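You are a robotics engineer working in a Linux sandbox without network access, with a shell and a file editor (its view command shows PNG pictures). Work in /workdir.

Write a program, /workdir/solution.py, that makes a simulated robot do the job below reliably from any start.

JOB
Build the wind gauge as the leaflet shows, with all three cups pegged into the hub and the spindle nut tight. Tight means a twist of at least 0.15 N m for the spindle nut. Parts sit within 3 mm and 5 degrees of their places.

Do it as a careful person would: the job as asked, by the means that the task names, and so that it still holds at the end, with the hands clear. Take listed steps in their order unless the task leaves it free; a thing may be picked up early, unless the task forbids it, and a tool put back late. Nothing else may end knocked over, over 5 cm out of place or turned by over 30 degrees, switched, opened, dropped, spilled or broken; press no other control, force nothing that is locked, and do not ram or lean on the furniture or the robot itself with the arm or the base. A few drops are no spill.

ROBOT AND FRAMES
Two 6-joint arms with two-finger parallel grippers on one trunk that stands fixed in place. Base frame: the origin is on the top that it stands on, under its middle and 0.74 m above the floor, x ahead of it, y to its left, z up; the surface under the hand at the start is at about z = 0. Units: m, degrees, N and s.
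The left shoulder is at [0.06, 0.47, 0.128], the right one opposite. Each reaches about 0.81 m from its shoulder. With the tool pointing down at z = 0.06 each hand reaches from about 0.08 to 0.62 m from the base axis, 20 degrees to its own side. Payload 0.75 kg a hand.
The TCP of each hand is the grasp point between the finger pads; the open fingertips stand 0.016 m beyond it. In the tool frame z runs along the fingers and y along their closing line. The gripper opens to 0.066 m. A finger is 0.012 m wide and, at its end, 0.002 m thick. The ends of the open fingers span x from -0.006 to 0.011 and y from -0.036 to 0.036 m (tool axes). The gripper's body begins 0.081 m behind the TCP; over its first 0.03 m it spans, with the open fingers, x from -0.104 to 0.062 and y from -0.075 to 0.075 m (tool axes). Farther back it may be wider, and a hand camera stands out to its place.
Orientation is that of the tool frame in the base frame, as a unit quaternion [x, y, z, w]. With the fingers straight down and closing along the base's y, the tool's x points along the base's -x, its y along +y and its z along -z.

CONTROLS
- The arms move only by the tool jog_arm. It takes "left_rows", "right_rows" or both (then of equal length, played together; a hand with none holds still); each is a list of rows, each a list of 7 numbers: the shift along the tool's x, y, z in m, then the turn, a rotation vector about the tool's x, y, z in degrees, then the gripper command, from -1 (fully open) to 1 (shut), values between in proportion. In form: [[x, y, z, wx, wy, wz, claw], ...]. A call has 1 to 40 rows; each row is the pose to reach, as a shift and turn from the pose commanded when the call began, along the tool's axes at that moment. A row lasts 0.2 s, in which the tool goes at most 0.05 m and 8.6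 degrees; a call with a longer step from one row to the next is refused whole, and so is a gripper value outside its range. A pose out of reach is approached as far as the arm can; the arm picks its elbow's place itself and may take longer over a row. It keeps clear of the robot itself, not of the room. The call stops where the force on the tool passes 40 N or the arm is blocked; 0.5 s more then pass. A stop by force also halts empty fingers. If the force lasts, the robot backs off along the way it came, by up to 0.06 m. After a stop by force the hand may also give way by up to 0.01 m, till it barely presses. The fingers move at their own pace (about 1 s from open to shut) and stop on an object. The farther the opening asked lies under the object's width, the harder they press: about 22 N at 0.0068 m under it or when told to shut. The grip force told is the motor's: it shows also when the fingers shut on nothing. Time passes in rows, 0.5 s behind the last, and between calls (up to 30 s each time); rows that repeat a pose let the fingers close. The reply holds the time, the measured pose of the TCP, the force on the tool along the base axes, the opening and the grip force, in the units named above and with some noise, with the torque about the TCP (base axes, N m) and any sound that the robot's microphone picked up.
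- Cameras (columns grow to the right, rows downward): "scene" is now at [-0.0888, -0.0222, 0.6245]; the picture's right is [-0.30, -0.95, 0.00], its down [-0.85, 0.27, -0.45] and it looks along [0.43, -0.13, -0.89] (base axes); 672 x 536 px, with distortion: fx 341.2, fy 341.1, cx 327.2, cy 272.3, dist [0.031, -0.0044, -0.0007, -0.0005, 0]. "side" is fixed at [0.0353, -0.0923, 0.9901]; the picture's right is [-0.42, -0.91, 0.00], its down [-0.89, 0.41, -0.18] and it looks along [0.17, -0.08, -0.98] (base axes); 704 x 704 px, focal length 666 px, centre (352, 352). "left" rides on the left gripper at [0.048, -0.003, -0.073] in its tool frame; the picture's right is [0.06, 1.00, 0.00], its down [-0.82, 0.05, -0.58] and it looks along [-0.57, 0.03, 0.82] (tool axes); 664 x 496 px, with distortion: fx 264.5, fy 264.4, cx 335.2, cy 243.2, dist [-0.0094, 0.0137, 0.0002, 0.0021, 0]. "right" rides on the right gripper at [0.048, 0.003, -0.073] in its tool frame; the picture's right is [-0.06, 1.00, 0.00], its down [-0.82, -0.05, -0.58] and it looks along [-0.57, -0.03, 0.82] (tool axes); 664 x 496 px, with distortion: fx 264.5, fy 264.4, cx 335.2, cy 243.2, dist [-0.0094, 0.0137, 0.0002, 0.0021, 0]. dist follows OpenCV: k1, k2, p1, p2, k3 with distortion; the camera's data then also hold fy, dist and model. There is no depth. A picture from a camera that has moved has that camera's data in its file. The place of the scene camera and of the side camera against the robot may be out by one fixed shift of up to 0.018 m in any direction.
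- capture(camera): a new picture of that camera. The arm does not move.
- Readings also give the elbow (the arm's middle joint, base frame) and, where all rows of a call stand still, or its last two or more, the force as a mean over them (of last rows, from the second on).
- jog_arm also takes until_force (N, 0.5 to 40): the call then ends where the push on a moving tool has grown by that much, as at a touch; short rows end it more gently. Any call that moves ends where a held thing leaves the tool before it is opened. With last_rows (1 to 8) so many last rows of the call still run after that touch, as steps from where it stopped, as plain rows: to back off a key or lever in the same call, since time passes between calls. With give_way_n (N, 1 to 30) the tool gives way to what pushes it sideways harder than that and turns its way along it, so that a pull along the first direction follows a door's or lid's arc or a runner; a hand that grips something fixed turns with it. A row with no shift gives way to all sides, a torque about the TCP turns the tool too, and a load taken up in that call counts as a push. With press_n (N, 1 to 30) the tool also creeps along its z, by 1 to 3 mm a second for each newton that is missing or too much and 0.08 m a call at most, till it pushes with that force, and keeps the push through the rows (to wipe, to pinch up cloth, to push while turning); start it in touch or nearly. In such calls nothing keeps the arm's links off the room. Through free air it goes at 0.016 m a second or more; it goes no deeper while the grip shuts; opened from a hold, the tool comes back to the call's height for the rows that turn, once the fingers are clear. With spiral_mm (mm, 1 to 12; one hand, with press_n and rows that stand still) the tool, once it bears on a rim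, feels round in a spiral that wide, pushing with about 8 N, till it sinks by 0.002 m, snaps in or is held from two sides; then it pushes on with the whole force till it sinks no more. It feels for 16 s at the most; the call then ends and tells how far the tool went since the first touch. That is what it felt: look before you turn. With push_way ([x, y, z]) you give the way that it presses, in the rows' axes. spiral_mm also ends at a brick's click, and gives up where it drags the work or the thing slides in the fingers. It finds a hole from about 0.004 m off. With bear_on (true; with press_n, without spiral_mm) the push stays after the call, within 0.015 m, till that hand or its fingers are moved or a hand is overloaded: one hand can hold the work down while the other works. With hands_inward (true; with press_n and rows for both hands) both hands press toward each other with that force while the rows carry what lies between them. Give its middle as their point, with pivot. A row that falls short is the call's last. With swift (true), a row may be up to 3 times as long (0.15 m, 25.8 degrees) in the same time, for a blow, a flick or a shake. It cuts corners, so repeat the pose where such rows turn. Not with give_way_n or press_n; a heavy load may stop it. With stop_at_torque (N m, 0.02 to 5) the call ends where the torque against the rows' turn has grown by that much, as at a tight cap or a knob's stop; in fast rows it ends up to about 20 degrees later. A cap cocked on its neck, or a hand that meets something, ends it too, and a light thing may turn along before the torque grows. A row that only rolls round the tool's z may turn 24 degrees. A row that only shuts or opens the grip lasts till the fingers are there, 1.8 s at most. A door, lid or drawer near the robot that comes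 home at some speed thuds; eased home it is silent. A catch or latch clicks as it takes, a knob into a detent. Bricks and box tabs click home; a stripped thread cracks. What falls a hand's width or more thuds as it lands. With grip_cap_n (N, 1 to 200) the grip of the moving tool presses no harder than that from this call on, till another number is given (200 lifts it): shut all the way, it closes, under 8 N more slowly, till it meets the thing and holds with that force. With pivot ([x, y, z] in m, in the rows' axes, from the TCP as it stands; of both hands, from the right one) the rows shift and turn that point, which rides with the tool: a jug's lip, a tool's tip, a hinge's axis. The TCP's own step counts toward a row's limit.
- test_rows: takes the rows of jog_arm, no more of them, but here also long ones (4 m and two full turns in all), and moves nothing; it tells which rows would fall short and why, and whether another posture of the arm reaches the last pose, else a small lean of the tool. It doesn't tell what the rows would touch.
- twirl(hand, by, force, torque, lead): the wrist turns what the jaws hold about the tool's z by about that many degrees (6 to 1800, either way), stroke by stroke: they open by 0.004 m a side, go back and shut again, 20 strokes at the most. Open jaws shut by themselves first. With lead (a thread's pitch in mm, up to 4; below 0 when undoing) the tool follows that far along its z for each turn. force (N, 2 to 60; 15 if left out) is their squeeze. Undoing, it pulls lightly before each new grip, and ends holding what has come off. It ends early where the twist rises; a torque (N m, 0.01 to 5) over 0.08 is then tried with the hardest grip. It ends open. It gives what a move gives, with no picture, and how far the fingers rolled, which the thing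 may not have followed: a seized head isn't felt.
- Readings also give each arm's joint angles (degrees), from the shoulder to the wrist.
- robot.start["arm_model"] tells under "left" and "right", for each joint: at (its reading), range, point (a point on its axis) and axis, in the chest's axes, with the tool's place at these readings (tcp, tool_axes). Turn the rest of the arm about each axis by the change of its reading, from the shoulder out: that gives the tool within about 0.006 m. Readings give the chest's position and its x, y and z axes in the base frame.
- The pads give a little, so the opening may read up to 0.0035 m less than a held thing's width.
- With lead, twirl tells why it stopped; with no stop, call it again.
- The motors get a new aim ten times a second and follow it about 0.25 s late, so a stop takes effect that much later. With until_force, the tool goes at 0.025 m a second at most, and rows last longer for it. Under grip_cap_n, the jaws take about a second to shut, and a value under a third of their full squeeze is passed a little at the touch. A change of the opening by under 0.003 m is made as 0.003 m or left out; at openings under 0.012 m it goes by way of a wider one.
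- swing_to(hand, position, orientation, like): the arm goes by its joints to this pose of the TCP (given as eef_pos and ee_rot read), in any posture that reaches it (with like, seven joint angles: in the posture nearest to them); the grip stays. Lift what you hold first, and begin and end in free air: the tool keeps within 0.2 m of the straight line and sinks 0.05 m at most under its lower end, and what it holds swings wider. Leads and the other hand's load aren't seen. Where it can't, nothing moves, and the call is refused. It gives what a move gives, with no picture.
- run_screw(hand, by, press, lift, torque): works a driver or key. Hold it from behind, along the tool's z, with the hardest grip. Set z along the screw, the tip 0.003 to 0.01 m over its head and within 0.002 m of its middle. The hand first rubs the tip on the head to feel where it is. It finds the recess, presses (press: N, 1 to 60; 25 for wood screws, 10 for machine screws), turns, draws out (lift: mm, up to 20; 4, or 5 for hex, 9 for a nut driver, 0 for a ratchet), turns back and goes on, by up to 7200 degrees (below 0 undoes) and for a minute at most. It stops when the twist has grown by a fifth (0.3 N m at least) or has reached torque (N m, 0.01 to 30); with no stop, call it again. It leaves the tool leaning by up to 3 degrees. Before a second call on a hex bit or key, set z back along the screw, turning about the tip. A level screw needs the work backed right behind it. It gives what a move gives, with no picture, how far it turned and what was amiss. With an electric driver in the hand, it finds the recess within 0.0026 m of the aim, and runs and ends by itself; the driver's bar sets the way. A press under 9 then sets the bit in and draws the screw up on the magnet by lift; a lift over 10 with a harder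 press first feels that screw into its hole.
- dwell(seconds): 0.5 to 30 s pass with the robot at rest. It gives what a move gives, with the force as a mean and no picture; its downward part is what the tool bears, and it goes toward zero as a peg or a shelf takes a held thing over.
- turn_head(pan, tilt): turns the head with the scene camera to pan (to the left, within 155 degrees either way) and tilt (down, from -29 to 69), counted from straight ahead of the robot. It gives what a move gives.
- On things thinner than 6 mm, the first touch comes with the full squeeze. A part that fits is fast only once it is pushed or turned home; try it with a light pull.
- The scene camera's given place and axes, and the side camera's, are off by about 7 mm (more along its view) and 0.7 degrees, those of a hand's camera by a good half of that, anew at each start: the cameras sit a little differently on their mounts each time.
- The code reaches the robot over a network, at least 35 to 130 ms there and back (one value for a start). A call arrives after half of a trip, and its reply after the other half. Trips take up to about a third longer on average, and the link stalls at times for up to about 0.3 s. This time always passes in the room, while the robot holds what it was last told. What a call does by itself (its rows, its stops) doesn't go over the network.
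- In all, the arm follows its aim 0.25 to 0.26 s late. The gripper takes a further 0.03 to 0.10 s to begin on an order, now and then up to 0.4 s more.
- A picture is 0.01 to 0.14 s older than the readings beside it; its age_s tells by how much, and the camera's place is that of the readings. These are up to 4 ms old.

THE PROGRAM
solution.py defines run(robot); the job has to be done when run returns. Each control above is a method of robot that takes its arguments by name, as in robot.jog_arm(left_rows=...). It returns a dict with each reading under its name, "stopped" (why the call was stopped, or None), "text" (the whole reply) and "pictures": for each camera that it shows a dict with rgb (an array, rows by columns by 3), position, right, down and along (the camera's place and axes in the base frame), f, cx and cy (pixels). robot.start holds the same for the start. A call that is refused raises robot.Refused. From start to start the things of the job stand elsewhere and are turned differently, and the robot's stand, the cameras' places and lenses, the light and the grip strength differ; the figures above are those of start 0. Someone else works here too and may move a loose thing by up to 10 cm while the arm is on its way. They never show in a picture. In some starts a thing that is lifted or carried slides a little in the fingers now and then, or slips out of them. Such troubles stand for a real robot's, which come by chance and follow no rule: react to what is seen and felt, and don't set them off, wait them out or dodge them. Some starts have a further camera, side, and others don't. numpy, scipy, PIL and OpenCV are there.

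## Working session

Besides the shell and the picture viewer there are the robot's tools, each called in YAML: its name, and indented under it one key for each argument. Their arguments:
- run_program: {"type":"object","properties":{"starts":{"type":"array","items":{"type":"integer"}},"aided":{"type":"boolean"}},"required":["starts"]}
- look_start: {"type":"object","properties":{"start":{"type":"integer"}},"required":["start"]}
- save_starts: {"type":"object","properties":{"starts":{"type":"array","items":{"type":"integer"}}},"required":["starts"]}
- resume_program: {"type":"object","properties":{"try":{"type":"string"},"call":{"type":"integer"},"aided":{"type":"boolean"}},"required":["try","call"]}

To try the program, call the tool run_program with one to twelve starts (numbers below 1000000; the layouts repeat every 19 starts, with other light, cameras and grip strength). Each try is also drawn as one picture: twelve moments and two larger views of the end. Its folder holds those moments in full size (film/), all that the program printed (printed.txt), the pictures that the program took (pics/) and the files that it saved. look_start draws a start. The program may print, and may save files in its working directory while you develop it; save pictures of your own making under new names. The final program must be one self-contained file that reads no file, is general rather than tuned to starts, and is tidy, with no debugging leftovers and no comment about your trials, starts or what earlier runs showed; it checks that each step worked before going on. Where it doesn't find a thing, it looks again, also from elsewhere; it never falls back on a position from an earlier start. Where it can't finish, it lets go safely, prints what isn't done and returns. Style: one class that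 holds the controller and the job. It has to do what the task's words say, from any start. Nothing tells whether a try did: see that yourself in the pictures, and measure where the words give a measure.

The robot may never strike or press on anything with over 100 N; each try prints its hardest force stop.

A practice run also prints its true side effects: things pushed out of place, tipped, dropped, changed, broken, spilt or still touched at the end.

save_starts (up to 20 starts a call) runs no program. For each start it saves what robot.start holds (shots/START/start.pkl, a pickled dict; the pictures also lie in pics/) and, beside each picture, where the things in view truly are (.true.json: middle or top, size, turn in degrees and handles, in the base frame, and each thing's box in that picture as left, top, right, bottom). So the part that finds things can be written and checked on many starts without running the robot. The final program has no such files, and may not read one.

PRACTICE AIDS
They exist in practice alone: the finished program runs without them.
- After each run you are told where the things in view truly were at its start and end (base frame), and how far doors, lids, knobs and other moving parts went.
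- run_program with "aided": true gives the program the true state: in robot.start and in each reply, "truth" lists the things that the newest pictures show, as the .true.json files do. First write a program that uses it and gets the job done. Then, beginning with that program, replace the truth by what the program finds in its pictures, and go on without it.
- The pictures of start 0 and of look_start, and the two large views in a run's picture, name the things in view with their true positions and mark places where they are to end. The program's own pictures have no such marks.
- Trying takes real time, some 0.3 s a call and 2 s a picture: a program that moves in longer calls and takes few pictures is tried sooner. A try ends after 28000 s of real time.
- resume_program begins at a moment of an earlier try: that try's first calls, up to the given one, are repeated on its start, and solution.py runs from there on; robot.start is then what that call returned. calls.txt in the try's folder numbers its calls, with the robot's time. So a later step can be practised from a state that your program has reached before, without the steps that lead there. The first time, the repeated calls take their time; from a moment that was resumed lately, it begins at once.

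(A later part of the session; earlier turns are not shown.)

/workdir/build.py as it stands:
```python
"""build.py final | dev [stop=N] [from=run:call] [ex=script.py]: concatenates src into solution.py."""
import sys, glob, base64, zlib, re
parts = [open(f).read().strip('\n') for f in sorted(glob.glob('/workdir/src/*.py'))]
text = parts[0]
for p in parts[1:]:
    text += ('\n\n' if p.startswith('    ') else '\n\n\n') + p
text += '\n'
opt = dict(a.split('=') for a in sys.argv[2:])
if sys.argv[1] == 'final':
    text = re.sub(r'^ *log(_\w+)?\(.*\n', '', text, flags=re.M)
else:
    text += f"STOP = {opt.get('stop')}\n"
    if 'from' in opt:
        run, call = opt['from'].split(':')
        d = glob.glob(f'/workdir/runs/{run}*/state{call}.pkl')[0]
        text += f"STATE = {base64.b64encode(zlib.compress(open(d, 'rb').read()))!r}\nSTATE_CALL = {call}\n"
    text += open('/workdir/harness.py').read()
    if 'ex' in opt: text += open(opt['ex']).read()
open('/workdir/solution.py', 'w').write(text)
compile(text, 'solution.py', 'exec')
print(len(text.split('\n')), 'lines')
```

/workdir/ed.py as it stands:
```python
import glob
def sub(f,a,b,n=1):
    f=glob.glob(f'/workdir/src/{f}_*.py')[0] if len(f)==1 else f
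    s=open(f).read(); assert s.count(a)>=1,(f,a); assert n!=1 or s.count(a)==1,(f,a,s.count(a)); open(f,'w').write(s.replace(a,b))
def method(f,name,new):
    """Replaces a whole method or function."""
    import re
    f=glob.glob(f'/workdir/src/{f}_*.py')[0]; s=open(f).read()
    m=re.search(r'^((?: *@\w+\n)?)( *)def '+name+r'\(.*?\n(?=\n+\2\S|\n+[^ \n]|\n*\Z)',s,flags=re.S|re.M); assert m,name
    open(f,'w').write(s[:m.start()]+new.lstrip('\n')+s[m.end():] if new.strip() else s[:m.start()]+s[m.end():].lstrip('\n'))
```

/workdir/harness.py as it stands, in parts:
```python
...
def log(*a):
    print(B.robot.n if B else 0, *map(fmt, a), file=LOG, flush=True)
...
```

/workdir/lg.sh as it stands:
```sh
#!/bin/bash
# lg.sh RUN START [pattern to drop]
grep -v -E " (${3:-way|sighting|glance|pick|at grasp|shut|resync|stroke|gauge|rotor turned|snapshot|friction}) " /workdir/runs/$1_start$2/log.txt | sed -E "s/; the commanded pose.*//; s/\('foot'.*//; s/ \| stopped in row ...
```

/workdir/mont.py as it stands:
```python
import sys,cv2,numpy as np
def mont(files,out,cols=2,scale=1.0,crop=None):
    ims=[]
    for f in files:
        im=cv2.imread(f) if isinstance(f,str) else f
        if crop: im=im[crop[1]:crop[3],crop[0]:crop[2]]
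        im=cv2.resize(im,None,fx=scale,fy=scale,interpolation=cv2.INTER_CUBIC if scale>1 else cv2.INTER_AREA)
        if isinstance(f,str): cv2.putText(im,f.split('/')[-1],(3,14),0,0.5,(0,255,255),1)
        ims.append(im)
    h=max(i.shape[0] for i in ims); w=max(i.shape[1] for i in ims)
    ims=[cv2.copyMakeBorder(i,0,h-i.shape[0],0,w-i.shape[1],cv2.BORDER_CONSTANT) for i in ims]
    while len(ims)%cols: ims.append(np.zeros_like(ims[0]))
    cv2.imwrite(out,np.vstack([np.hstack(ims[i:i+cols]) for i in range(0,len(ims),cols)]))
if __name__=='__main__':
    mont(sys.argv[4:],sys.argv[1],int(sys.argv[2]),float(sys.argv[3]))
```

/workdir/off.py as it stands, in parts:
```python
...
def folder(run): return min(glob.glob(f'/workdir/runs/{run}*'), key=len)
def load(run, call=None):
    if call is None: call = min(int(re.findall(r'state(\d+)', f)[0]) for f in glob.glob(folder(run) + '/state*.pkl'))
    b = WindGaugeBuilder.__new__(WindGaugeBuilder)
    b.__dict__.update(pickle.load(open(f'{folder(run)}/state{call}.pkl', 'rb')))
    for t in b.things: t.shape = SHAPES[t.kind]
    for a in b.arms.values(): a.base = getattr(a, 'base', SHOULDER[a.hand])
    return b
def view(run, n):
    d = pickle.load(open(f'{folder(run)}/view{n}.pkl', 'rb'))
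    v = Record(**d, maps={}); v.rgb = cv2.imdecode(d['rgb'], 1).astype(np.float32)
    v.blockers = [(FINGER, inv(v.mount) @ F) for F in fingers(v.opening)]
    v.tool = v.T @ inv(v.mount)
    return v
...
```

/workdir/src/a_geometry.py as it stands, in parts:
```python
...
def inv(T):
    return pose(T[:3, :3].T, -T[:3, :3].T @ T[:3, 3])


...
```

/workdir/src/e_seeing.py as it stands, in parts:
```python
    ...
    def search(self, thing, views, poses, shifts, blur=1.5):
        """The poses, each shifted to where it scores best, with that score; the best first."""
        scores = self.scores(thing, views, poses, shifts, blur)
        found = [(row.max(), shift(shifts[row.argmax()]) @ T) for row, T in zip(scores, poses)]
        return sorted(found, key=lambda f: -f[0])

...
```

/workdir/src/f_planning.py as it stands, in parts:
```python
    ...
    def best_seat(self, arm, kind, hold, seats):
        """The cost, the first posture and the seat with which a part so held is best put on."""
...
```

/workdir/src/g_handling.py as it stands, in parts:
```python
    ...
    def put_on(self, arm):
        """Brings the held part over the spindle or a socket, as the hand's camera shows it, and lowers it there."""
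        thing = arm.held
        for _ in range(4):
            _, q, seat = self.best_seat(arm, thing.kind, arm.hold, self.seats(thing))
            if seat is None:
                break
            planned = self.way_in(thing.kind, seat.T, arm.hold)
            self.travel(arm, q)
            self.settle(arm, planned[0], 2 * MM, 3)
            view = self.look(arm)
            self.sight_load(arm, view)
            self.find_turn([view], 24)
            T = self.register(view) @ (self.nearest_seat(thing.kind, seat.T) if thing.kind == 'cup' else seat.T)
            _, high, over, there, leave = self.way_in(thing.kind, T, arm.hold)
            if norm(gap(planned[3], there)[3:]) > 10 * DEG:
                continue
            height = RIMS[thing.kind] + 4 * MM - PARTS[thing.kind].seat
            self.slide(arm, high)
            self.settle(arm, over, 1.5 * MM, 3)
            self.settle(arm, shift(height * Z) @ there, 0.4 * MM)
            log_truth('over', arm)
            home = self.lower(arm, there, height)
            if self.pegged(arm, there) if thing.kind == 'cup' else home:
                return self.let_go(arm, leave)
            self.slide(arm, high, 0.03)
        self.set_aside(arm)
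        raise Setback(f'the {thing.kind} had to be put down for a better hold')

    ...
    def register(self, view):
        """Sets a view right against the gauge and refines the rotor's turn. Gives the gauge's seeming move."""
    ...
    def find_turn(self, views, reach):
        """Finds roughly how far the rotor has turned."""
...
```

run_program:
  starts: [412301,583920,77123,940017,261854,699432,150888,825361,337799,48620,507213,968445]

```text
start 412301: the program ran to its end; ended at 1077 s after 565 calls; force stops 0; side effects: none; picture: runs/043_start412301/film.png
truly, at the start (base frame, m): ball bearing middle [0.351, -0.15, 0.007], turned 91.0 degrees; rotor hub middle [0.314, -0.285, 0.024], turned -88.0 degrees; wind cup middle [0.124, -0.034, 0.009], turned -36.0 degrees; wind cup middle [0.339, 0.184, 0.033], turned -90.0 degrees; wind cup middle [0.458, 0.234, 0.024], turned 33.0 degrees; rain cap middle [0.206, -0.296, 0.014], turned 141.0 degrees; spindle nut middle [0.199, -0.16, 0.007], turned -16.0 degrees; wind gauge cup board middle [0.337, 0.19, 0.015], turned -90.0 degrees; wind gauge hub board middle [0.319, -0.295, 0.012], turned -88.0 degrees; wind gauge foot middle [0.337, -0.05, 0.076], turned -90.0 degrees; wind gauge leaflet middle [0.602, -0.05, 0.133], turned -90.0 degrees
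truly, at the end (base frame, m): ball bearing middle [0.337, -0.049, 0.087], turned 59.0 degrees; rotor hub middle [0.337, -0.049, 0.11], turned 151.0 degrees; wind cup middle [0.329, -0.113, 0.118], turned -89.0 degrees; wind cup middle [0.286, -0.01, 0.118], turned 151.0 degrees; wind cup middle [0.397, -0.024, 0.118], turned 31.0 degrees; rain cap middle [0.337, -0.049, 0.131], turned -14.0 degrees; spindle nut middle [0.337, -0.049, 0.145], turned 171.0 degrees; wind gauge hub board middle [0.319, -0.295, 0.012], turned -88.0 degrees; wind gauge cup board middle [0.34, 0.187, 0.015], turned -91.0 degrees
The wind gauge is built and its nut is tight.

start 583920: the program ran to its end; ended at 1231 s after 672 calls; force stops 0; side effects: none; picture: runs/043_start583920/film.png
truly, at the start (base frame, m): ball bearing middle [0.328, -0.434, 0.007], turned 178.0 degrees; rotor hub middle [0.332, -0.28, 0.024], turned -90.0 degrees; wind cup middle [0.136, 0.142, 0.009], turned -62.0 degrees; wind cup middle [0.316, 0.174, 0.033], turned -88.0 degrees; wind cup middle [0.433, 0.272, 0.012], turned 41.0 degrees; rain cap middle [0.196, -0.057, 0.006], turned 168.0 degrees; spindle nut middle [0.446, -0.122, 0.007], turned -103.0 degrees; wind gauge foot middle [0.337, -0.05, 0.076], turned -90.0 degrees; wind gauge cup board middle [0.314, 0.18, 0.015], turned -88.0 degrees; wind gauge hub board middle [0.337, -0.29, 0.012], turned -90.0 degrees; wind gauge leaflet middle [0.611, -0.029, 0.133], turned -89.0 degrees
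truly, at the end (base frame, m): ball bearing middle [0.337, -0.05, 0.087], turned 27.0 degrees; rotor hub middle [0.337, -0.05, 0.11], turned -179.0 degrees; wind cup middle [0.273, -0.041, 0.119], turned -179.0 degrees; wind cup middle [0.361, -0.109, 0.119], turned -59.0 degrees; wind cup middle [0.376, 0.001, 0.119], turned 61.0 degrees; rain cap middle [0.337, -0.05, 0.131], turned -178.0 degrees; spindle nut middle [0.337, -0.05, 0.145], turned 129.0 degrees; wind gauge hub board middle [0.339, -0.29, 0.012], turned -90.0 degrees; wind gauge cup board middle [0.313, 0.18, 0.015], turned -88.0 degrees
The wind gauge is built and its nut is tight.

start 77123: the program ran to its end; ended at 975 s after 519 calls; force stops 0; side effects: none; picture: runs/043_start77123/film.png
truly, at the start (base frame, m): ball bearing middle [0.225, -0.191, 0.007], turned 125.0 degrees; rotor hub middle [0.325, -0.373, 0.024], turned -94.0 degrees; wind cup middle [0.214, -0.031, 0.009], turned 17.0 degrees; wind cup middle [0.34, 0.066, 0.033], turned -92.0 degrees; wind cup middle [0.292, 0.24, 0.009], turned -179.0 degrees; rain cap middle [0.45, -0.428, 0.014], turned 167.0 degrees; spindle nut middle [0.307, -0.568, 0.007], turned -64.0 degrees; wind gauge hub board middle [0.329, -0.383, 0.012], turned -94.0 degrees; wind gauge foot middle [0.337, -0.15, 0.076], turned -90.0 degrees; wind gauge leaflet middle [0.602, -0.15, 0.133], turned -90.0 degrees
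truly, at the end (base frame, m): ball bearing middle [0.337, -0.15, 0.087], turned -151.0 degrees; rotor hub middle [0.337, -0.15, 0.11], turned 71.0 degrees; wind cup middle [0.372, -0.204, 0.119], turned -49.0 degrees; wind cup middle [0.272, -0.154, 0.119], turned -169.0 degrees; wind cup middle [0.366, -0.093, 0.119], turned 71.0 degrees; rain cap middle [0.337, -0.15, 0.131], turned 16.0 degrees; spindle nut middle [0.337, -0.15, 0.145], turned 165.0 degrees; wind gauge hub board middle [0.329, -0.383, 0.012], turned -94.0 degrees; wind gauge foot middle [0.337, -0.15, 0.076], turned -90.0 degrees; wind gauge cup board middle [0.339, 0.071, 0.015], turned -92.0 degrees
The wind gauge is built and its nut is tight.

start 940017: the program ran to its end; ended at 1118 s after 603 calls; force stops 0; side effects: none; picture: runs/043_start940017/film.png
truly, at the start (base frame, m): ball bearing middle [0.349, -0.375, 0.013], turned -37.0 degrees; rotor hub middle [0.275, -0.279, 0.024], turned -90.0 degrees; wind cup middle [0.235, 0.043, 0.009], turned -20.0 degrees; wind cup middle [0.289, 0.184, 0.033], turned -90.0 degrees; wind cup middle [0.152, 0.13, 0.015], turned 44.0 degrees; rain cap middle [0.158, -0.146, 0.006], turned 172.0 degrees; spindle nut middle [0.249, -0.444, 0.007], turned -80.0 degrees; wind gauge hub board middle [0.28, -0.289, 0.012], turned -90.0 degrees; wind gauge cup board middle [0.287, 0.19, 0.015], turned -90.0 degrees
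truly, at the end (base frame, m): ball bearing middle [0.288, -0.05, 0.087], turned -43.0 degrees; rotor hub middle [0.288, -0.05, 0.11], turned -75.0 degrees; wind cup middle [0.34, -0.012, 0.118], turned 45.0 degrees; wind cup middle [0.296, -0.114, 0.119], turned -75.0 degrees; wind cup middle [0.229, -0.025, 0.119], turned 165.0 degrees; rain cap middle [0.287, -0.05, 0.131], turned 125.0 degrees; spindle nut middle [0.288, -0.05, 0.145], turned -153.0 degrees; wind gauge hub board middle [0.28, -0.289, 0.012], turned -90.0 degrees; wind gauge cup board middle [0.286, 0.19, 0.015], turned -90.0 degrees
Setback: the gauge is not where it was
The wind gauge is built and its nut is tight.

start 261854: the program ran to its end; ended at 1169 s after 651 calls; force stops 0; side effects: none; picture: runs/043_start261854/film.png
truly, at the start (base frame, m): ball bearing middle [0.452, -0.064, 0.007], turned 123.0 degrees; rotor hub middle [0.31, -0.317, 0.024], turned -89.0 degrees; wind cup middle [0.381, 0.053, 0.012], turned -102.0 degrees; wind cup middle [0.311, 0.121, 0.033], turned -86.0 degrees; wind cup middle [0.125, 0.058, 0.009], turned -64.0 degrees; rain cap middle [0.228, -0.321, 0.014], turned 139.0 degrees; spindle nut middle [0.183, -0.097, 0.007], turned 5.0 degrees; wind gauge foot middle [0.337, -0.1, 0.076], turned -90.0 degrees; wind gauge cup board middle [0.309, 0.127, 0.015], turned -86.0 degrees; wind gauge hub board middle [0.315, -0.327, 0.012], turned -89.0 degrees; wind gauge leaflet middle [0.598, -0.092, 0.133], turned -91.0 degrees
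truly, at the end (base frame, m): ball bearing middle [0.337, -0.1, 0.087], turned 14.0 degrees; rotor hub middle [0.337, -0.099, 0.11], turned -86.0 degrees; wind cup middle [0.395, -0.072, 0.119], turned 34.0 degrees; wind cup middle [0.332, -0.164, 0.119], turned -86.0 degrees; wind cup middle [0.284, -0.063, 0.119], turned 154.0 degrees; rain cap middle [0.337, -0.1, 0.131], turned 153.0 degrees; spindle nut middle [0.337, -0.1, 0.145], turned 80.0 degrees; wind gauge hub board middle [0.315, -0.327, 0.012], turned -89.0 degrees; wind gauge cup board middle [0.308, 0.125, 0.015], turned -86.0 degrees; wind gauge foot middle [0.337, -0.1, 0.076], turned -90.0 degrees
Setback: the bearing is no longer where it was
The wind gauge is built and its nut is tight.

start 699432: the program ran to its end; ended at 1135 s after 591 calls; force stops 0; side effects: none; picture: runs/043_start699432/film.png
truly, at the start (base frame, m): ball bearing middle [0.398, -0.479, 0.007], turned -78.0 degrees; rotor hub middle [0.332, -0.33, 0.024], turned -90.0 degrees; wind cup middle [0.15, -0.022, 0.009], turned -40.0 degrees; wind cup middle [0.339, 0.134, 0.033], turned -90.0 degrees; wind cup middle [0.275, 0.254, 0.009], turned 177.0 degrees; rain cap middle [0.419, -0.291, 0.014], turned 30.0 degrees; spindle nut middle [0.171, -0.196, 0.007], turned -179.0 degrees; wind gauge foot middle [0.337, -0.1, 0.076], turned -90.0 degrees; wind gauge cup board middle [0.337, 0.14, 0.015], turned -90.0 degrees; wind gauge hub board middle [0.337, -0.34, 0.012], turned -90.0 degrees; wind gauge leaflet middle [0.606, -0.117, 0.133], turned -88.0 degrees
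truly, at the end (base frame, m): ball bearing middle [0.337, -0.1, 0.087], turned -8.0 degrees; rotor hub middle [0.337, -0.1, 0.11], turned 131.0 degrees; wind cup middle [0.308, -0.158, 0.119], turned -108.0 degrees; wind cup middle [0.302, -0.046, 0.119], turned 132.0 degrees; wind cup middle [0.402, -0.097, 0.118], turned 12.0 degrees; rain cap middle [0.337, -0.1, 0.131], turned -150.0 degrees; spindle nut middle [0.337, -0.1, 0.145], turned 112.0 degrees; wind gauge hub board middle [0.337, -0.34, 0.012], turned -90.0 degrees; wind gauge cup board middle [0.336, 0.14, 0.015], turned -90.0 degrees; wind gauge foot middle [0.337, -0.1, 0.076], turned -90.0 degrees
The wind gauge is built and its nut is tight.

start 150888: the program ran to its end; ended at 1062 s after 564 calls; force stops 0; side effects: none; picture: runs/043_start150888/film.png
truly, at the start (base frame, m): ball bearing middle [0.361, -0.202, 0.007], turned 94.0 degrees; rotor hub middle [0.332, -0.33, 0.024], turned -90.0 degrees; wind cup middle [0.152, -0.182, 0.009], turned 16.0 degrees; wind cup middle [0.339, 0.134, 0.033], turned -90.0 degrees; wind cup middle [0.422, 0.031, 0.009], turned 170.0 degrees; rain cap middle [0.243, -0.266, 0.014], turned 29.0 degrees; spindle nut middle [0.464, -0.137, 0.007], turned 113.0 degrees; wind gauge hub board middle [0.337, -0.34, 0.012], turned -90.0 degrees; wind gauge foot middle [0.337, -0.1, 0.076], turned -90.0 degrees; wind gauge cup board middle [0.337, 0.14, 0.015], turned -90.0 degrees; wind gauge leaflet middle [0.607, -0.097, 0.133], turned -88.0 degrees
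truly, at the end (base frame, m): ball bearing middle [0.337, -0.1, 0.087], turned 143.0 degrees; rotor hub middle [0.337, -0.1, 0.11], turned 92.0 degrees; wind cup middle [0.389, -0.138, 0.119], turned -28.0 degrees; wind cup middle [0.344, -0.036, 0.119], turned 92.0 degrees; wind cup middle [0.278, -0.125, 0.119], turned -148.0 degrees; rain cap middle [0.337, -0.099, 0.131], turned -165.0 degrees; spindle nut middle [0.337, -0.1, 0.145], turned -68.0 degrees; wind gauge hub board middle [0.337, -0.34, 0.012], turned -90.0 degrees; wind gauge cup board middle [0.336, 0.14, 0.015], turned -90.0 degrees; wind gauge foot middle [0.337, -0.1, 0.076], turned -90.0 degrees
The wind gauge is built and its nut is tight.

start 825361: the program ran to its end; ended at 1402 s after 797 calls; force stops 0; side effects: none; picture: runs/043_start825361/film.png
truly, at the start (base frame, m): ball bearing middle [0.351, -0.15, 0.007], turned 91.0 degrees; rotor hub middle [0.314, -0.285, 0.024], turned -88.0 degrees; wind cup middle [0.124, -0.034, 0.009], turned -36.0 degrees; wind cup middle [0.339, 0.184, 0.033], turned -90.0 degrees; wind cup middle [0.458, 0.234, 0.024], turned 33.0 degrees; rain cap middle [0.206, -0.296, 0.014], turned 141.0 degrees; spindle nut middle [0.199, -0.16, 0.007], turned -16.0 degrees; wind gauge foot middle [0.337, -0.05, 0.076], turned -90.0 degrees; wind gauge hub board middle [0.319, -0.295, 0.012], turned -88.0 degrees; wind gauge cup board middle [0.337, 0.19, 0.015], turned -90.0 degrees; wind gauge leaflet middle [0.602, -0.05, 0.133], turned -90.0 degrees
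truly, at the end (base frame, m): ball bearing middle [0.337, -0.05, 0.087], turned -130.0 degrees; rotor hub middle [0.337, -0.05, 0.11], turned 153.0 degrees; wind cup middle [0.331, -0.114, 0.119], turned -87.0 degrees; wind cup middle [0.285, -0.012, 0.119], turned 153.0 degrees; wind cup middle [0.396, -0.023, 0.118], turned 33.0 degrees; rain cap middle [0.337, -0.05, 0.131], turned 141.0 degrees; spindle nut middle [0.337, -0.05, 0.145], turned 22.0 degrees; wind gauge hub board middle [0.32, -0.295, 0.012], turned -88.0 degrees; wind gauge cup board middle [0.338, 0.189, 0.015], turned -90.0 degrees
Setback: the bearing is no longer where it was
Setback: the bearing slipped out of the fingers
Setback: the cup had to be put down for a better hold
Setback: the cup had to be put down for a better hold
The wind gauge is built and its nut is tight.

start 337799: the program ran to its end; ended at 1116 s after 610 calls; force stops 0; side effects: none; picture: runs/043_start337799/film.png
truly, at the start (base frame, m): ball bearing middle [0.445, -0.099, 0.007], turned 68.0 degrees; rotor hub middle [0.314, -0.293, 0.024], turned -87.0 degrees; wind cup middle [0.312, 0.05, 0.009], turned -22.0 degrees; wind cup middle [0.339, 0.184, 0.033], turned -90.0 degrees; wind cup middle [0.151, 0.04, 0.009], turned -161.0 degrees; rain cap middle [0.182, -0.08, 0.006], turned 96.0 degrees; spindle nut middle [0.216, -0.314, 0.015], turned -128.0 degrees; wind gauge foot middle [0.337, -0.05, 0.076], turned -90.0 degrees; wind gauge cup board middle [0.337, 0.19, 0.015], turned -90.0 degrees; wind gauge hub board middle [0.32, -0.302, 0.012], turned -87.0 degrees; wind gauge leaflet middle [0.61, -0.038, 0.133], turned -90.0 degrees
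truly, at the end (base frame, m): ball bearing middle [0.337, -0.05, 0.087], turned -19.0 degrees; rotor hub middle [0.337, -0.05, 0.11], turned -83.0 degrees; wind cup middle [0.336, -0.114, 0.119], turned -83.0 degrees; wind cup middle [0.282, -0.016, 0.119], turned 157.0 degrees; wind cup middle [0.394, -0.019, 0.119], turned 37.0 degrees; rain cap middle [0.337, -0.05, 0.131], turned -174.0 degrees; spindle nut middle [0.337, -0.05, 0.145], turned 42.0 degrees; wind gauge hub board middle [0.32, -0.302, 0.012], turned -87.0 degrees; wind gauge cup board middle [0.335, 0.19, 0.015], turned -90.0 degrees
The wind gauge is built and its nut is tight.

start 48620: the program ran to its end; ended at 1026 s after 609 calls; force stops 0; side effects: none; picture: runs/043_start48620/film.png
truly, at the start (base frame, m): ball bearing middle [0.417, -0.351, 0.015], turned -115.0 degrees; rotor hub middle [0.326, -0.292, 0.024], turned -84.0 degrees; wind cup middle [0.18, 0.206, 0.012], turned 161.0 degrees; wind cup middle [0.328, 0.168, 0.033], turned -89.0 degrees; wind cup middle [0.424, 0.162, 0.017], turned -163.0 degrees; rain cap middle [0.427, -0.232, 0.014], turned 146.0 degrees; spindle nut middle [0.481, -0.356, 0.015], turned 122.0 degrees; wind gauge foot middle [0.337, -0.05, 0.076], turned -90.0 degrees; wind gauge hub board middle [0.332, -0.301, 0.012], turned -84.0 degrees; wind gauge cup board middle [0.325, 0.174, 0.015], turned -89.0 degrees; wind gauge leaflet middle [0.611, -0.056, 0.133], turned -92.0 degrees
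truly, at the end (base frame, m): ball bearing middle [0.337, -0.051, 0.087], turned -85.0 degrees; rotor hub middle [0.337, -0.051, 0.11], turned 25.0 degrees; wind cup middle [0.398, -0.032, 0.119], turned 25.0 degrees; wind cup middle [0.29, -0.007, 0.119], turned 145.0 degrees; wind cup middle [0.322, -0.114, 0.118], turned -95.0 degrees; rain cap middle [0.337, -0.051, 0.131], turned -139.0 degrees; spindle nut middle [0.337, -0.051, 0.145], turned 111.0 degrees; wind gauge hub board middle [0.332, -0.301, 0.012], turned -84.0 degrees; wind gauge cup board middle [0.325, 0.174, 0.015], turned -89.0 degrees
The wind gauge is built and its nut is tight.

start 507213: the program ran to its end; ended at 967 s after 549 calls; force stops 0; side effects: none; picture: runs/043_start507213/film.png
truly, at the start (base frame, m): ball bearing middle [0.406, -0.304, 0.015], turned -168.0 degrees; rotor hub middle [0.332, -0.28, 0.024], turned -90.0 degrees; wind cup middle [0.216, 0.05, 0.009], turned 147.0 degrees; wind cup middle [0.339, 0.184, 0.033], turned -90.0 degrees; wind cup middle [0.071, 0.118, 0.009], turned 66.0 degrees; rain cap middle [0.315, -0.416, 0.006], turned -14.0 degrees; spindle nut middle [0.18, -0.357, 0.011], turned -53.0 degrees; wind gauge hub board middle [0.337, -0.29, 0.012], turned -90.0 degrees; wind gauge cup board middle [0.337, 0.19, 0.015], turned -90.0 degrees; wind gauge foot middle [0.337, -0.05, 0.076], turned -90.0 degrees; wind gauge leaflet middle [0.603, -0.075, 0.133], turned -90.0 degrees
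truly, at the end (base frame, m): ball bearing middle [0.337, -0.051, 0.087], turned -56.0 degrees; rotor hub middle [0.337, -0.05, 0.11], turned 89.0 degrees; wind cup middle [0.276, -0.073, 0.119], turned -151.0 degrees; wind cup middle [0.386, -0.092, 0.119], turned -31.0 degrees; wind cup middle [0.348, 0.013, 0.118], turned 89.0 degrees; rain cap middle [0.337, -0.051, 0.131], turned -179.0 degrees; spindle nut middle [0.337, -0.05, 0.145], turned -175.0 degrees; wind gauge hub board middle [0.337, -0.29, 0.012], turned -90.0 degrees; wind gauge cup board middle [0.337, 0.19, 0.015], turned -90.0 degrees
Setback: the bearing is no longer where it was
The wind gauge is built and its nut is tight.

start 968445: the program ran to its end; ended at 1139 s after 653 calls; force stops 0; side effects: none; picture: runs/043_start968445/film.png
truly, at the start (base frame, m): ball bearing middle [0.452, -0.064, 0.007], turned 123.0 degrees; rotor hub middle [0.31, -0.317, 0.024], turned -89.0 degrees; wind cup middle [0.381, 0.053, 0.012], turned -102.0 degrees; wind cup middle [0.311, 0.121, 0.033], turned -86.0 degrees; wind cup middle [0.125, 0.058, 0.009], turned -64.0 degrees; rain cap middle [0.228, -0.321, 0.014], turned 139.0 degrees; spindle nut middle [0.183, -0.097, 0.007], turned 5.0 degrees; wind gauge cup board middle [0.309, 0.127, 0.015], turned -86.0 degrees; wind gauge foot middle [0.337, -0.1, 0.076], turned -90.0 degrees; wind gauge hub board middle [0.315, -0.327, 0.012], turned -89.0 degrees; wind gauge leaflet middle [0.598, -0.092, 0.133], turned -91.0 degrees
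truly, at the end (base frame, m): ball bearing middle [0.337, -0.1, 0.087], turned 104.0 degrees; rotor hub middle [0.337, -0.1, 0.11], turned -76.0 degrees; wind cup middle [0.344, -0.164, 0.119], turned -76.0 degrees; wind cup middle [0.278, -0.074, 0.118], turned 164.0 degrees; wind cup middle [0.39, -0.062, 0.119], turned 44.0 degrees; rain cap middle [0.337, -0.1, 0.131], turned -128.0 degrees; spindle nut middle [0.337, -0.1, 0.145], turned 26.0 degrees; wind gauge hub board middle [0.315, -0.327, 0.012], turned -89.0 degrees; wind gauge cup board middle [0.307, 0.127, 0.015], turned -85.0 degrees; wind gauge foot middle [0.337, -0.1, 0.076], turned -90.0 degrees
Setback: the gauge is not where it was
The wind gauge is built and its nut is tight.
```

```bash
cd /workdir; for s in 940017 968445; do echo == $s; grep -B7 -A9 "SETBACK" runs/043_start$s/log.txt | sed -E "s/; the commanded pose.*//" | cut -c1-140; done; echo; grep -c thud runs/043_start*/log.txt | tr '\n' ' '; grep -h FORCE runs/043_start*/log.txt | head
```

```text
== 940017
229 load cup at [231.8 -33.3 176.3] tilt 0 share 0.86 [ 0.  -0.   0.1  0.2 -0.1 -0.1]
229 rotor turned -12 0.15
229 gauge  share 0.57 [ 1.5 -0.9 -2.3] [0.3 0.  0.3]
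229 way 2 0.36 [18.2 25.  70. ]
232 load cup at [238.9 -25.6 175. ] tilt 0 share 0.77 [ 0.2 -0.1 -0.3  0.2  0.6 -0.2]
232 rotor turned -18 0.16
232 gauge  share 0.40 [ 1.4 -1.4 -1.7] [ 0.4 -0.1 -0.2]
232 SETBACK the gauge is not where it was
233 way 3 2.00 [22.  25.  59.5]
236 load cup at [ 352.4 -304.4   77.8] tilt 88 share 0.77 [-0.1  0.   0.2 -0.1 -0.4  0.1]
241 opened [-1.6  1.8 -1.6]
243 left [ 0.3 -0.1 -0.   0.2 -0.3  0.1]
243 way 2 2.00 [22.  25.  53.1]
247 glance cup [ 371.8 -317.2   28.1] 0.73
247 way 2 15.00 [22. 25. 70.]
250 inspect cup at [ 350.4 -303.3   17.2] tilt 90 share 0.93 0.77
250 way 2 8.97 [22. 25. 70.]
== 968445
370 at grasp [-1.3 -1.1 -2.  -0.5  0.4  0. ]
371 shut 6.70
373 load cup at [308.5 130.2  60.7] tilt 3 share 0.48 [-3.9 -0.1  5.   0.8  0.7 -0.9]
373 way 3 2.00 [10.8 25.  27.4]
379 load cup at [ 350.1 -173.   178.6] tilt 1 share 0.49 [-4.2 -0.1  5.1  0.9  0.6 -1.1]
379 rotor turned 0 0.22
379 gauge  share 0.00 [0. 0. 0.] [0. 0. 0.]
379 SETBACK the gauge is not where it was
380 way 2 2.00 [22.  25.  59.5]
382 load cup at [ 382.1 -325.9  112.7] tilt 32 share 0.51 [-4.6 -0.   5.7  0.7 -0.2 -1. ]
387 opened [0.2 0.1 0. ]
388 left [ 0.7 -1.3  2.5 -0.2 -0.4 -0. ]
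388 way 2 2.00 [22.  25.  37.8]
392 glance cup [ 383.6 -348.    33.9] 0.44
392 way 2 15.00 [22. 25. 70.]
395 inspect cup at [ 351.5 -309.2   15.4] tilt 91 share 0.76 0.77
395 way 2 15.00 [22. 25. 70.]

runs/043_start150888/log.txt:0 runs/043_start261854/log.txt:0 runs/043_start337799/log.txt:0 runs/043_start412301/log.txt:0 runs/043_start48620/log.txt:0 runs/043_start507213/log.txt:0 runs/043_start583920/log.txt:0 runs/043_start699432/log.txt:0 runs/043_start77123/log.txt:0 runs/043_start825361/log.txt:0 runs/043_start940017/log.txt:0 runs/043_start968445/log.txt:0 293 FORCE jog_arm right [14.20 23.60 0.90]
301 FORCE jog_arm right [14.50 22.80 0.30]
```

```bash
cd /workdir && W=150 ./lg.sh 043 825361 "way|sighting|glance|shut|resync|stroke|gauge|seen|friction|rotor turned|at grasp|pick|opened|left|eased|askew" | awk '$1>215 && $1<620' | cut -c1-140
```

```text
223 load hub at [ 305.9 -288.6   51.5] tilt 0 share 0.80 [-0.3  0.   0.2 -0.1 -0.5  0.1]
225 load hub at [296.1 -74.9 186. ] tilt 0 share 0.84 [-0.1 -0.2  0.1  0.1  0.  -0.4]
236 over [329.4 -54.4 196.3]
244 blocked 40.83 36.50
245 TEXT jog_arm the right tool went since the first touch: [0.0008, 0.0009, -0.0102]
245 felt [ 1.3  1.6 30.5  1.1 -0.9 -0. ]
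247 blocked 30.58 27.48
248 TEXT jog_arm the right tool went since the first touch: [-0.0017, -0.0019, -0.0326]
248 felt [-1.3 -1.8 -2.1  1.5  0.8  0.2]
249 lowered hub -2.12
258 confirm hub at [331.1 -54.2 108. ] tilt 0 share 0.86 0.65 [ 0.   0.3 -1.6 -0.1  0.2 -0. ]
258 snapshot [cup cup cup cap nut] clock 430.80 cpu 60.68
258 room cup 0.47 0.70
258 room cup 8.74 8.74
258 room cap 0.00 0.00
258 room nut 0.00 3.87
279 plan cup right 4.10 5.28 [72.8 16.  98.9 22.2 60.7 99.7] [-0.6 -0.8 -0. ]
299 load cup at [118.6 -36.1  38.9] tilt 92 share 0.83 [-0.2 -0.2 -0.4 -0.3 -0.1  0. ]
305 load cup at [263.3 -54.6 174.3] tilt 0 share 0.90 [ 3.5  0.2  2.3  0.2  2.4 -0. ]
314 over [276.7 -49.2 137.9]
318 blocked 13.09 8.30
319 TEXT jog_arm the right tool went since the first touch: [0.0001, 0.0005, -0.0146]
319 felt [ 1.3  0.7 -1.2  0.9 -0.5 -0.4]
320 lowered cup -1.22
321 load cup at [273.7 -29.2 116.9] tilt 2 share 0.88 [ 0.3 -0.2 -0.7  0.3  0.5 -0.4]
331 confirm cup at [272.1 -28.3 116.1] tilt 5 share 0.87 0.67 [ 1.5 -0.5  0.5 -1.8 -4.1 -0.7]
331 snapshot [cup cup cap nut] clock 542.30 cpu 80.39
372 load cup at [456.6 230.1  51. ] tilt 90 share 0.87 [-0.  -0.1 -0.9  0.2  0.7 -0.3]
374 load cup at [445.9 330.1  71.8] tilt 90 share 0.88 [ 0.8 -0.   0.   0.  -0.3 -0. ]
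387 inspect cup at [439.7 331.6   6.7] tilt 89 share 0.80 0.72
387 SETBACK the cup had to be put down for a better hold
411 load cup at [442.4 330.4  39.8] tilt 90 share 0.84 [ 0.1  0.2 -0.9 -0.2  0.3  0.3]
418 load cup at [324.7   1.9 175.4] tilt 0 share 0.89 [-0.1 -0.1  0.5  0.1 -0.2 -0.2]
428 over [334.2  -6.8 142. ]
435 lowered cup 0.33
436 load cup at [356.1   6.1 119.4] tilt 0 share 0.72 [ 0.2 -0.1 -0.3  0.1  0.1 -0.2]
446 confirm cup at [357.9   5.1 116.8] tilt 4 share 0.76 0.65 [ 0.7 -1.9  0.3 -3.8  0.4  0.2]
446 snapshot [cup cap nut] clock 719.80 cpu 109.46
491 load cup at [336.5 177.   61.1] tilt 2 share 0.83 [-1.5  0.2  0.9  0.3 -1.8  0.3]
496 load cup at [300.5   2.8 185.5] tilt 0 share 0.75 [ 0.2 -0.4 -0.3 -0.4  0.1 -0.6]
507 over [289.  -30.4 151.2]
508 blocked 20.38 17.30
509 felt [-1.3 -1.5 13.  -0.4 -0.6 -0.6]
511 blocked 12.90 10.02
512 felt [-0.7 -4.3 -4.9 -1.6 -0.2 -0.1]
513 lowered cup -5.20
514 load cup at [283.3 -21.4 108.4] tilt 42 share 0.61 [ 16.8   0.2 -25.5   0.5  41.3   0.6]
519 load cup at [143.   22.5 113.5] tilt 87 share 0.89 [-2.   0.1 -0.1  0.3  0.5  0.1]
530 SETBACK the cup had to be put down for a better hold
537 confirm cup at [281.3 -11.3 117.4] tilt 0 share 0.01 0.02 [ 1.7  2.5 -2.  -0.   0.1  0.3]
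546 inspect cup at [199.3 -49.4  12. ] tilt 90 share 0.90 0.74
566 load cup at [196.  -46.2  42.8] tilt 91 share 0.87 [ 0.9 -0.  -0.9  0.1 -0.1 -0.1]
573 load cup at [306.9   6.3 176.7] tilt 0 share 0.73 [ 1.5 -0.1  3.9  0.1 -4.6  0. ]
584 over [293.9 -20.5 139.9]
587 blocked 15.02 11.30
588 felt [-1.6 -1.1  0.2 -0.8  0.4 -0.2]
590 lowered cup 0.61
591 load cup at [277.9 -15.9 119.1] tilt 1 share 0.83 [ 0.1  0.2  0.5 -0.  -0.7  0.6]
601 confirm cup at [278.9 -15.8 117.3] tilt 2 share 0.75 0.61 [ 0.4 -1.4 -1.  -1.5 -0.5  0.7]
601 snapshot [cap nut] clock 985.30 cpu 140.79
601 plan cap right 0.00 0.62 [ 50.8 -19.8 136.2   0.   63.6  81.9] [ 0.  0. -1.]
619 load cap at [ 200.8 -296.1   47.8] tilt 1 share 0.82 [-0.3 -0.   0.2 -0.3 -0.1 -0. ]
```

```bash
cd /workdir && grep -B8 -A1 "^229 load" runs/043_start940017/log.txt | cut -c1-140; awk '$1>=196 && $1<=229' runs/043_start940017/log.txt | grep -E "rotor turned|gauge|confirm|plan|room" | cut -c1-140; python3 mont.py v/a.png 3 0.42 runs/043_start940017/o0229_gauge0.jpg runs/043_start940017/o0232_gauge0.jpg runs/043_start968445/o0373_load0.jpg runs/043_start968445/o0379_gauge0.jpg runs/043_start825361/o0496_gauge0.jpg runs/043_start825361/o0514_load0.jpg
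```

```text
219 at grasp [-0.1  0.7  0.5  0.2 -0.2 -0. ]
220 shut 6.90
222 load cup at [230.3  41.   36.9] tilt 89 share 0.86 [-0.3  0.6  0.2  0.3  0.1  0.5]
222 way 3 -1.61 [18.5 23.4 25.2]
226 load cup at [230.1 -43.3 175.3] tilt 1 share 0.88 [-0.2  0.2  1.   0.7 -0.5 -0.1]
226 rotor turned -12 0.17
226 gauge  share 0.58 [ 1.1 -0.7 -2. ] [0.3 0.1 0.8]
226 way 2 0.10 [17.9 25.  70. ]
229 load cup at [231.8 -33.3 176.3] tilt 0 share 0.86 [ 0.  -0.   0.1  0.2 -0.1 -0.1]
229 rotor turned -12 0.15
202 rotor turned 0 0.62
202 gauge  share 0.81 [-0.4 -0.2 -0.8] [-0.  -0.1 -0.1]
202 gauge  share 0.87 [ 0.3  0.1 -0.2] [ 0.   0.3 -0.1]
202 plan cup right 2.56 4.02 [ 83.2  46.7  45.6 -19.1  92.9 104.6] [ 0.1 -1.  -0. ]
226 rotor turned -12 0.17
226 gauge  share 0.58 [ 1.1 -0.7 -2. ] [0.3 0.1 0.8]
229 rotor turned -12 0.15
229 gauge  share 0.57 [ 1.5 -0.9 -2.3] [0.3 0.  0.3]
```

View /workdir/v/a.png

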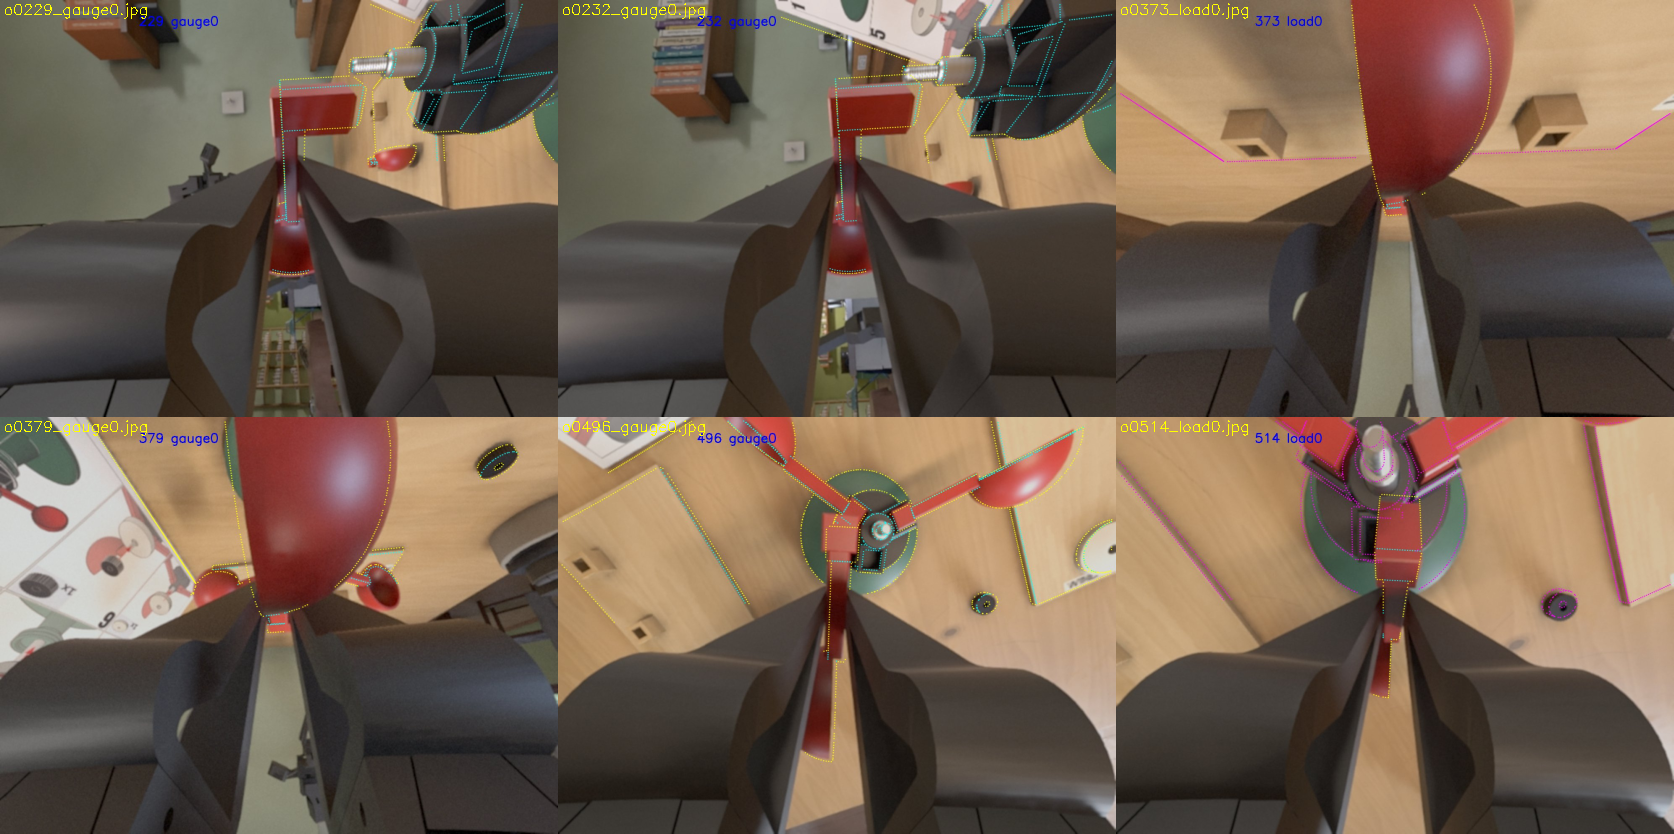

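```bash
cd /workdir && cat > t76.py <<'E'
import glob,re,pickle,numpy as np
rows=[]
for f in sorted(glob.glob('runs/0[34][0-9]_start*/log.txt')):
    L=open(f).read().split('\n')
    for i,l in enumerate(L[:-3]):
        m=re.match(r'(\d+) load cup at \[(.*?)\]',l); t=re.match(r'\d+ rotor turned (\S+) (\S+)',L[i+1]); g=re.match(r'\d+ gauge +share (\S+) \[(.*?)\] \[(.*?)\]',L[i+2])
        if m and t and g:
            try: d=pickle.load(open(f[:-7]+f'view{m[1]}.pkl','rb'))
            except Exception: continue
            tool=d['T']@np.linalg.inv(d['mount']); c=np.linalg.inv(tool)@np.r_[np.array(m[2].split(),float)/1e3,1]
            nxt=next((re.sub(r'^\d+ ','',k)[:40] for k in L[i+3:] if re.search(r'SETBACK|lowered|rotor turned',k)),'')
            rows.append((f[5:-8],int(m[1]),round(c[0]*1e3),round(tool[2,2],2),float(t[1]),float(t[2]),float(g[1]),g[3].split()[-1],nxt))
print(len(rows))
print('bowl to camera:'); [print(' ',*r) for r in rows if r[2]>0]
print('turned:'); [print(' ',*r) for r in rows if r[2]<=0 and (abs(r[4])>=6 or r[6]<0.65)]
E
python3 t76.py; grep "rotor turned" runs/043_start940017/log.txt | sed -n 6,12p
```

```text
199
bowl to camera:
  031_start21 318 25 -0.97 0.0 0.33 0.91 -0.3 lowered cup 0.04
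  031_start24 333 24 -0.0 0.0 0.0 1.0 0. lowered cup -0.68
  031_start25 525 21 -0.92 -3.0 0.21 0.88 1.3 lowered cup 0.70
  031_start26 227 23 -0.01 6.0 0.15 0.82 -0.8 lowered cup -0.52
  031_start26 355 22 -0.91 0.0 0.36 0.87 -0.7 lowered cup 0.53
  031_start34 386 19 -0.83 -3.0 0.21 0.98 0. lowered cup -1.57
  031_start35 269 27 -0.01 0.0 0.15 0.94 0.1 lowered cup 0.95
  035_start15558 198 27 0.0 0.0 0.07 0.94 0. lowered cup -0.32
  035_start33617 471 20 -0.92 0.0 0.03 0.85 0. lowered cup -0.47
  035_start74442 276 27 0.01 0.0 0.0 1.0 0. rotor turned 0 0.00
  035_start74442 281 27 0.0 0.0 0.0 1.0 0. lowered cup -0.63
  035_start76879 291 23 -0.0 0.0 0.0 1.0 0. lowered cup 0.19
  038_start114990 354 25 -0.96 -3.0 0.32 0.97 1.5 lowered cup 0.07
  038_start314203 361 24 0.01 -3.0 0.24 0.91 2.5 lowered cup 1.43
  038_start450535 230 24 0.01 0.0 0.13 0.81 -1. lowered cup -0.72
  038_start450535 368 21 -0.92 0.0 0.21 0.91 1. lowered cup -2.21
  038_start71365 921 27 0.0 0.0 0.34 0.94 -0.8 lowered cup 1.00
  038_start756539 205 22 -0.01 0.0 0.0 0.99 0. lowered cup -0.40
  038_start834894 378 19 -0.83 0.0 0.34 0.91 -0.9 lowered cup -1.06
  039_start133005 330 25 -0.01 0.0 0.25 0.99 -0.9 lowered cup 2.36
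  039_start323012 436 27 -0.01 0.0 0.05 0.98 -0.9 lowered cup 0.13
  039_start475007 385 21 -0.92 0.0 0.29 0.96 0.3 lowered cup 2.67
  039_start95002 294 26 -0.0 0.0 0.07 0.93 0.6 lowered cup -0.07
  039_start95002 344 24 -0.97 -3.0 0.24 0.81 2.3 lowered cup 0.06
  039_start95002 367 21 -0.88 0.0 0.18 0.84 0. lowered cup -0.90
  043_start261854 428 21 -0.82 0.0 0.44 0.96 -0.8 lowered cup -2.25
  043_start77123 309 25 -0.97 0.0 0.35 0.96 0.1 lowered cup -0.35
  043_start968445 379 14 -0.83 0.0 0.22 0.0 0. SETBACK the gauge is not where it was
turned:
  031_start20 200 -19 0.01 -9.0 0.31 0.78 7.9 lowered cup 1.21
  031_start20 273 -13 -0.0 -6.0 0.27 0.49 3.5 lowered cup -0.38
  031_start22 287 -20 0.01 -3.0 0.23 0.63 -1.2 lowered cup -0.44
  031_start25 403 -19 0.0 0.0 0.32 0.6 0.7 lowered cup 0.02
  031_start30 224 -18 -0.01 6.0 0.42 0.66 -4.3 lowered cup 0.31
  035_start21858 251 -19 0.0 -9.0 0.43 0.79 3.5 lowered cup -0.24
  035_start33617 404 -21 -0.01 3.0 0.19 0.63 -1.8 lowered cup 0.53
  035_start89537 258 -19 0.0 -6.0 0.28 0.68 5.5 lowered cup -1.06
  038_start106632 311 -17 -0.0 -6.0 0.35 0.69 1. lowered cup -1.92
  038_start211500 236 -13 -0.01 9.0 0.21 0.63 -0.2 rotor turned -3 0.22
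  038_start211500 241 -13 -0.01 -3.0 0.22 0.62 -4.7 lowered cup -0.14
  038_start71365 198 -20 0.0 -6.0 0.19 0.77 2.6 lowered cup -0.05
  039_start190001 221 -14 0.0 -6.0 0.17 0.75 5. lowered cup -0.42
  039_start190001 272 -5 -0.02 6.0 0.1 0.78 -2.5 lowered cup -3.03
  039_start190001 502 -17 -0.0 0.0 0.05 0.36 -0.1 SETBACK the gauge is not where it was
  039_start190001 541 -18 -0.0 0.0 0.06 0.37 0.3 SETBACK the gauge is not where it was
  039_start190001 581 -15 0.01 0.0 0.05 0.37 1. SETBACK the gauge is not where it was
  039_start228010 351 -20 0.01 -6.0 0.4 0.79 2. lowered cup 1.85
  039_start323012 365 -20 0.01 -6.0 0.15 0.74 5.3 lowered cup 0.57
  039_start380001 293 -28 0.0 -6.0 0.37 0.75 3.7 lowered cup 0.95
  039_start570009 265 -19 0.01 -9.0 0.22 0.72 7.1 lowered cup 0.30
  039_start760017 369 -16 -0.01 -6.0 0.4 0.81 2. lowered cup -2.06
  043_start150888 236 -15 0.02 -6.0 0.35 0.66 3.8 lowered cup -0.23
  043_start261854 294 -19 0.01 -6.0 0.33 0.66 5.9 lowered cup 0.33
  043_start337799 329 -18 -0.0 -6.0 0.3 0.81 0.8 lowered cup -2.04
  043_start412301 210 -20 -0.01 -9.0 0.18 0.67 3.9 lowered cup -1.92
  043_start507213 306 -19 0.01 -9.0 0.31 0.75 3.2 lowered cup 0.56
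  043_start699432 235 -21 0.0 -9.0 0.31 0.71 8.5 lowered cup -0.00
  043_start825361 573 -15 0.03 0.0 0.41 0.52 0.3 lowered cup 0.61
  043_start940017 226 -17 -0.01 -12.0 0.17 0.58 0.8 rotor turned -12 0.15
  043_start940017 229 -17 -0.02 -12.0 0.15 0.57 0.3 rotor turned -18 0.16
  043_start940017 232 -17 -0.03 -18.0 0.16 0.4 -0.2 SETBACK the gauge is not where it was
  043_start968445 444 -19 0.0 0.0 0.51 0.61 -1.7 lowered cup -3.18
226 rotor turned -12 0.17
229 rotor turned -12 0.15
232 rotor turned -18 0.16
256 rotor turned 36 0.61
271 rotor turned 0 0.13
301 rotor turned 0 1.04
321 rotor turned 0 1.07
```

```bash
cd /workdir && cat > e9.py <<'E'
from ed import *
sub('g','''        for _ in range(4):
            _, q, seat = self.best_seat(''','''        for attempt in range(4):
            _, q, seat = self.best_seat(''')
sub('g','''            self.find_turn([view], 24)
''','''            if attempt:
                self.find_turn([view], 24)
''')
E
python3 e9.py; cat > t77.py <<'E'
import off
from off import *
off.VERBOSE=False
last={}
def lf(tag, thing, views, share, *a, **k): last.update(share=share,a=a)
off.log_fit=lf
for run,st,n in [('043_start940017',202,226),('043_start412301',None,210),('043_start699432',None,235),('043_start150888',None,236),('039_start570009',None,265)]:
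    sts=sorted(int(re.findall(r'state(\d+)', f)[0]) for f in glob.glob(folder(run) + '/state*.pkl'))
    st=max(s for s in sts if s<n); b=load(run,st); v=view(run,n)
    turned=[l for l in open(folder(run)+'/log.txt') if 'rotor turned' in l and st<int(l.split()[0])<n]
    b.register(v); print(run,st,len(turned),round(last['share'],2),last['a'])
E
python3 t77.py; python3 build.py dev; python3 -c "
import random
random.seed(44); print([random.randrange(1000,50000)*19+k for k in (0,1,3,5,6,8,10,13,14,15,17,18)])"
```

```text
043_start940017 182 1 0.54 (array([ 1.2, -0.7, -2.1]), array([ 0.3,  0.1, -0.5]))
043_start412301 190 0 0.67 (array([ 0.6, -1.7, -1.9]), array([-0. ,  0.2,  1.4]))
043_start699432 192 1 0.63 (array([-0.5,  0.7, -1.3]), array([ 1. ,  0.1, -0.5]))
043_start150888 179 0 0.64 (array([ 0.4,  0.6, -0.9]), array([ 0.2, -0.1, -0.1]))
039_start570009 201 2 0.6 (array([ 1.5,  0.6, -2.3]), array([ 0.1, -0.4,  0.7]))
1814 lines
[527687, 666521, 693845, 892625, 164261, 238971, 491635, 299377, 379577, 55229, 298792, 164254]
```

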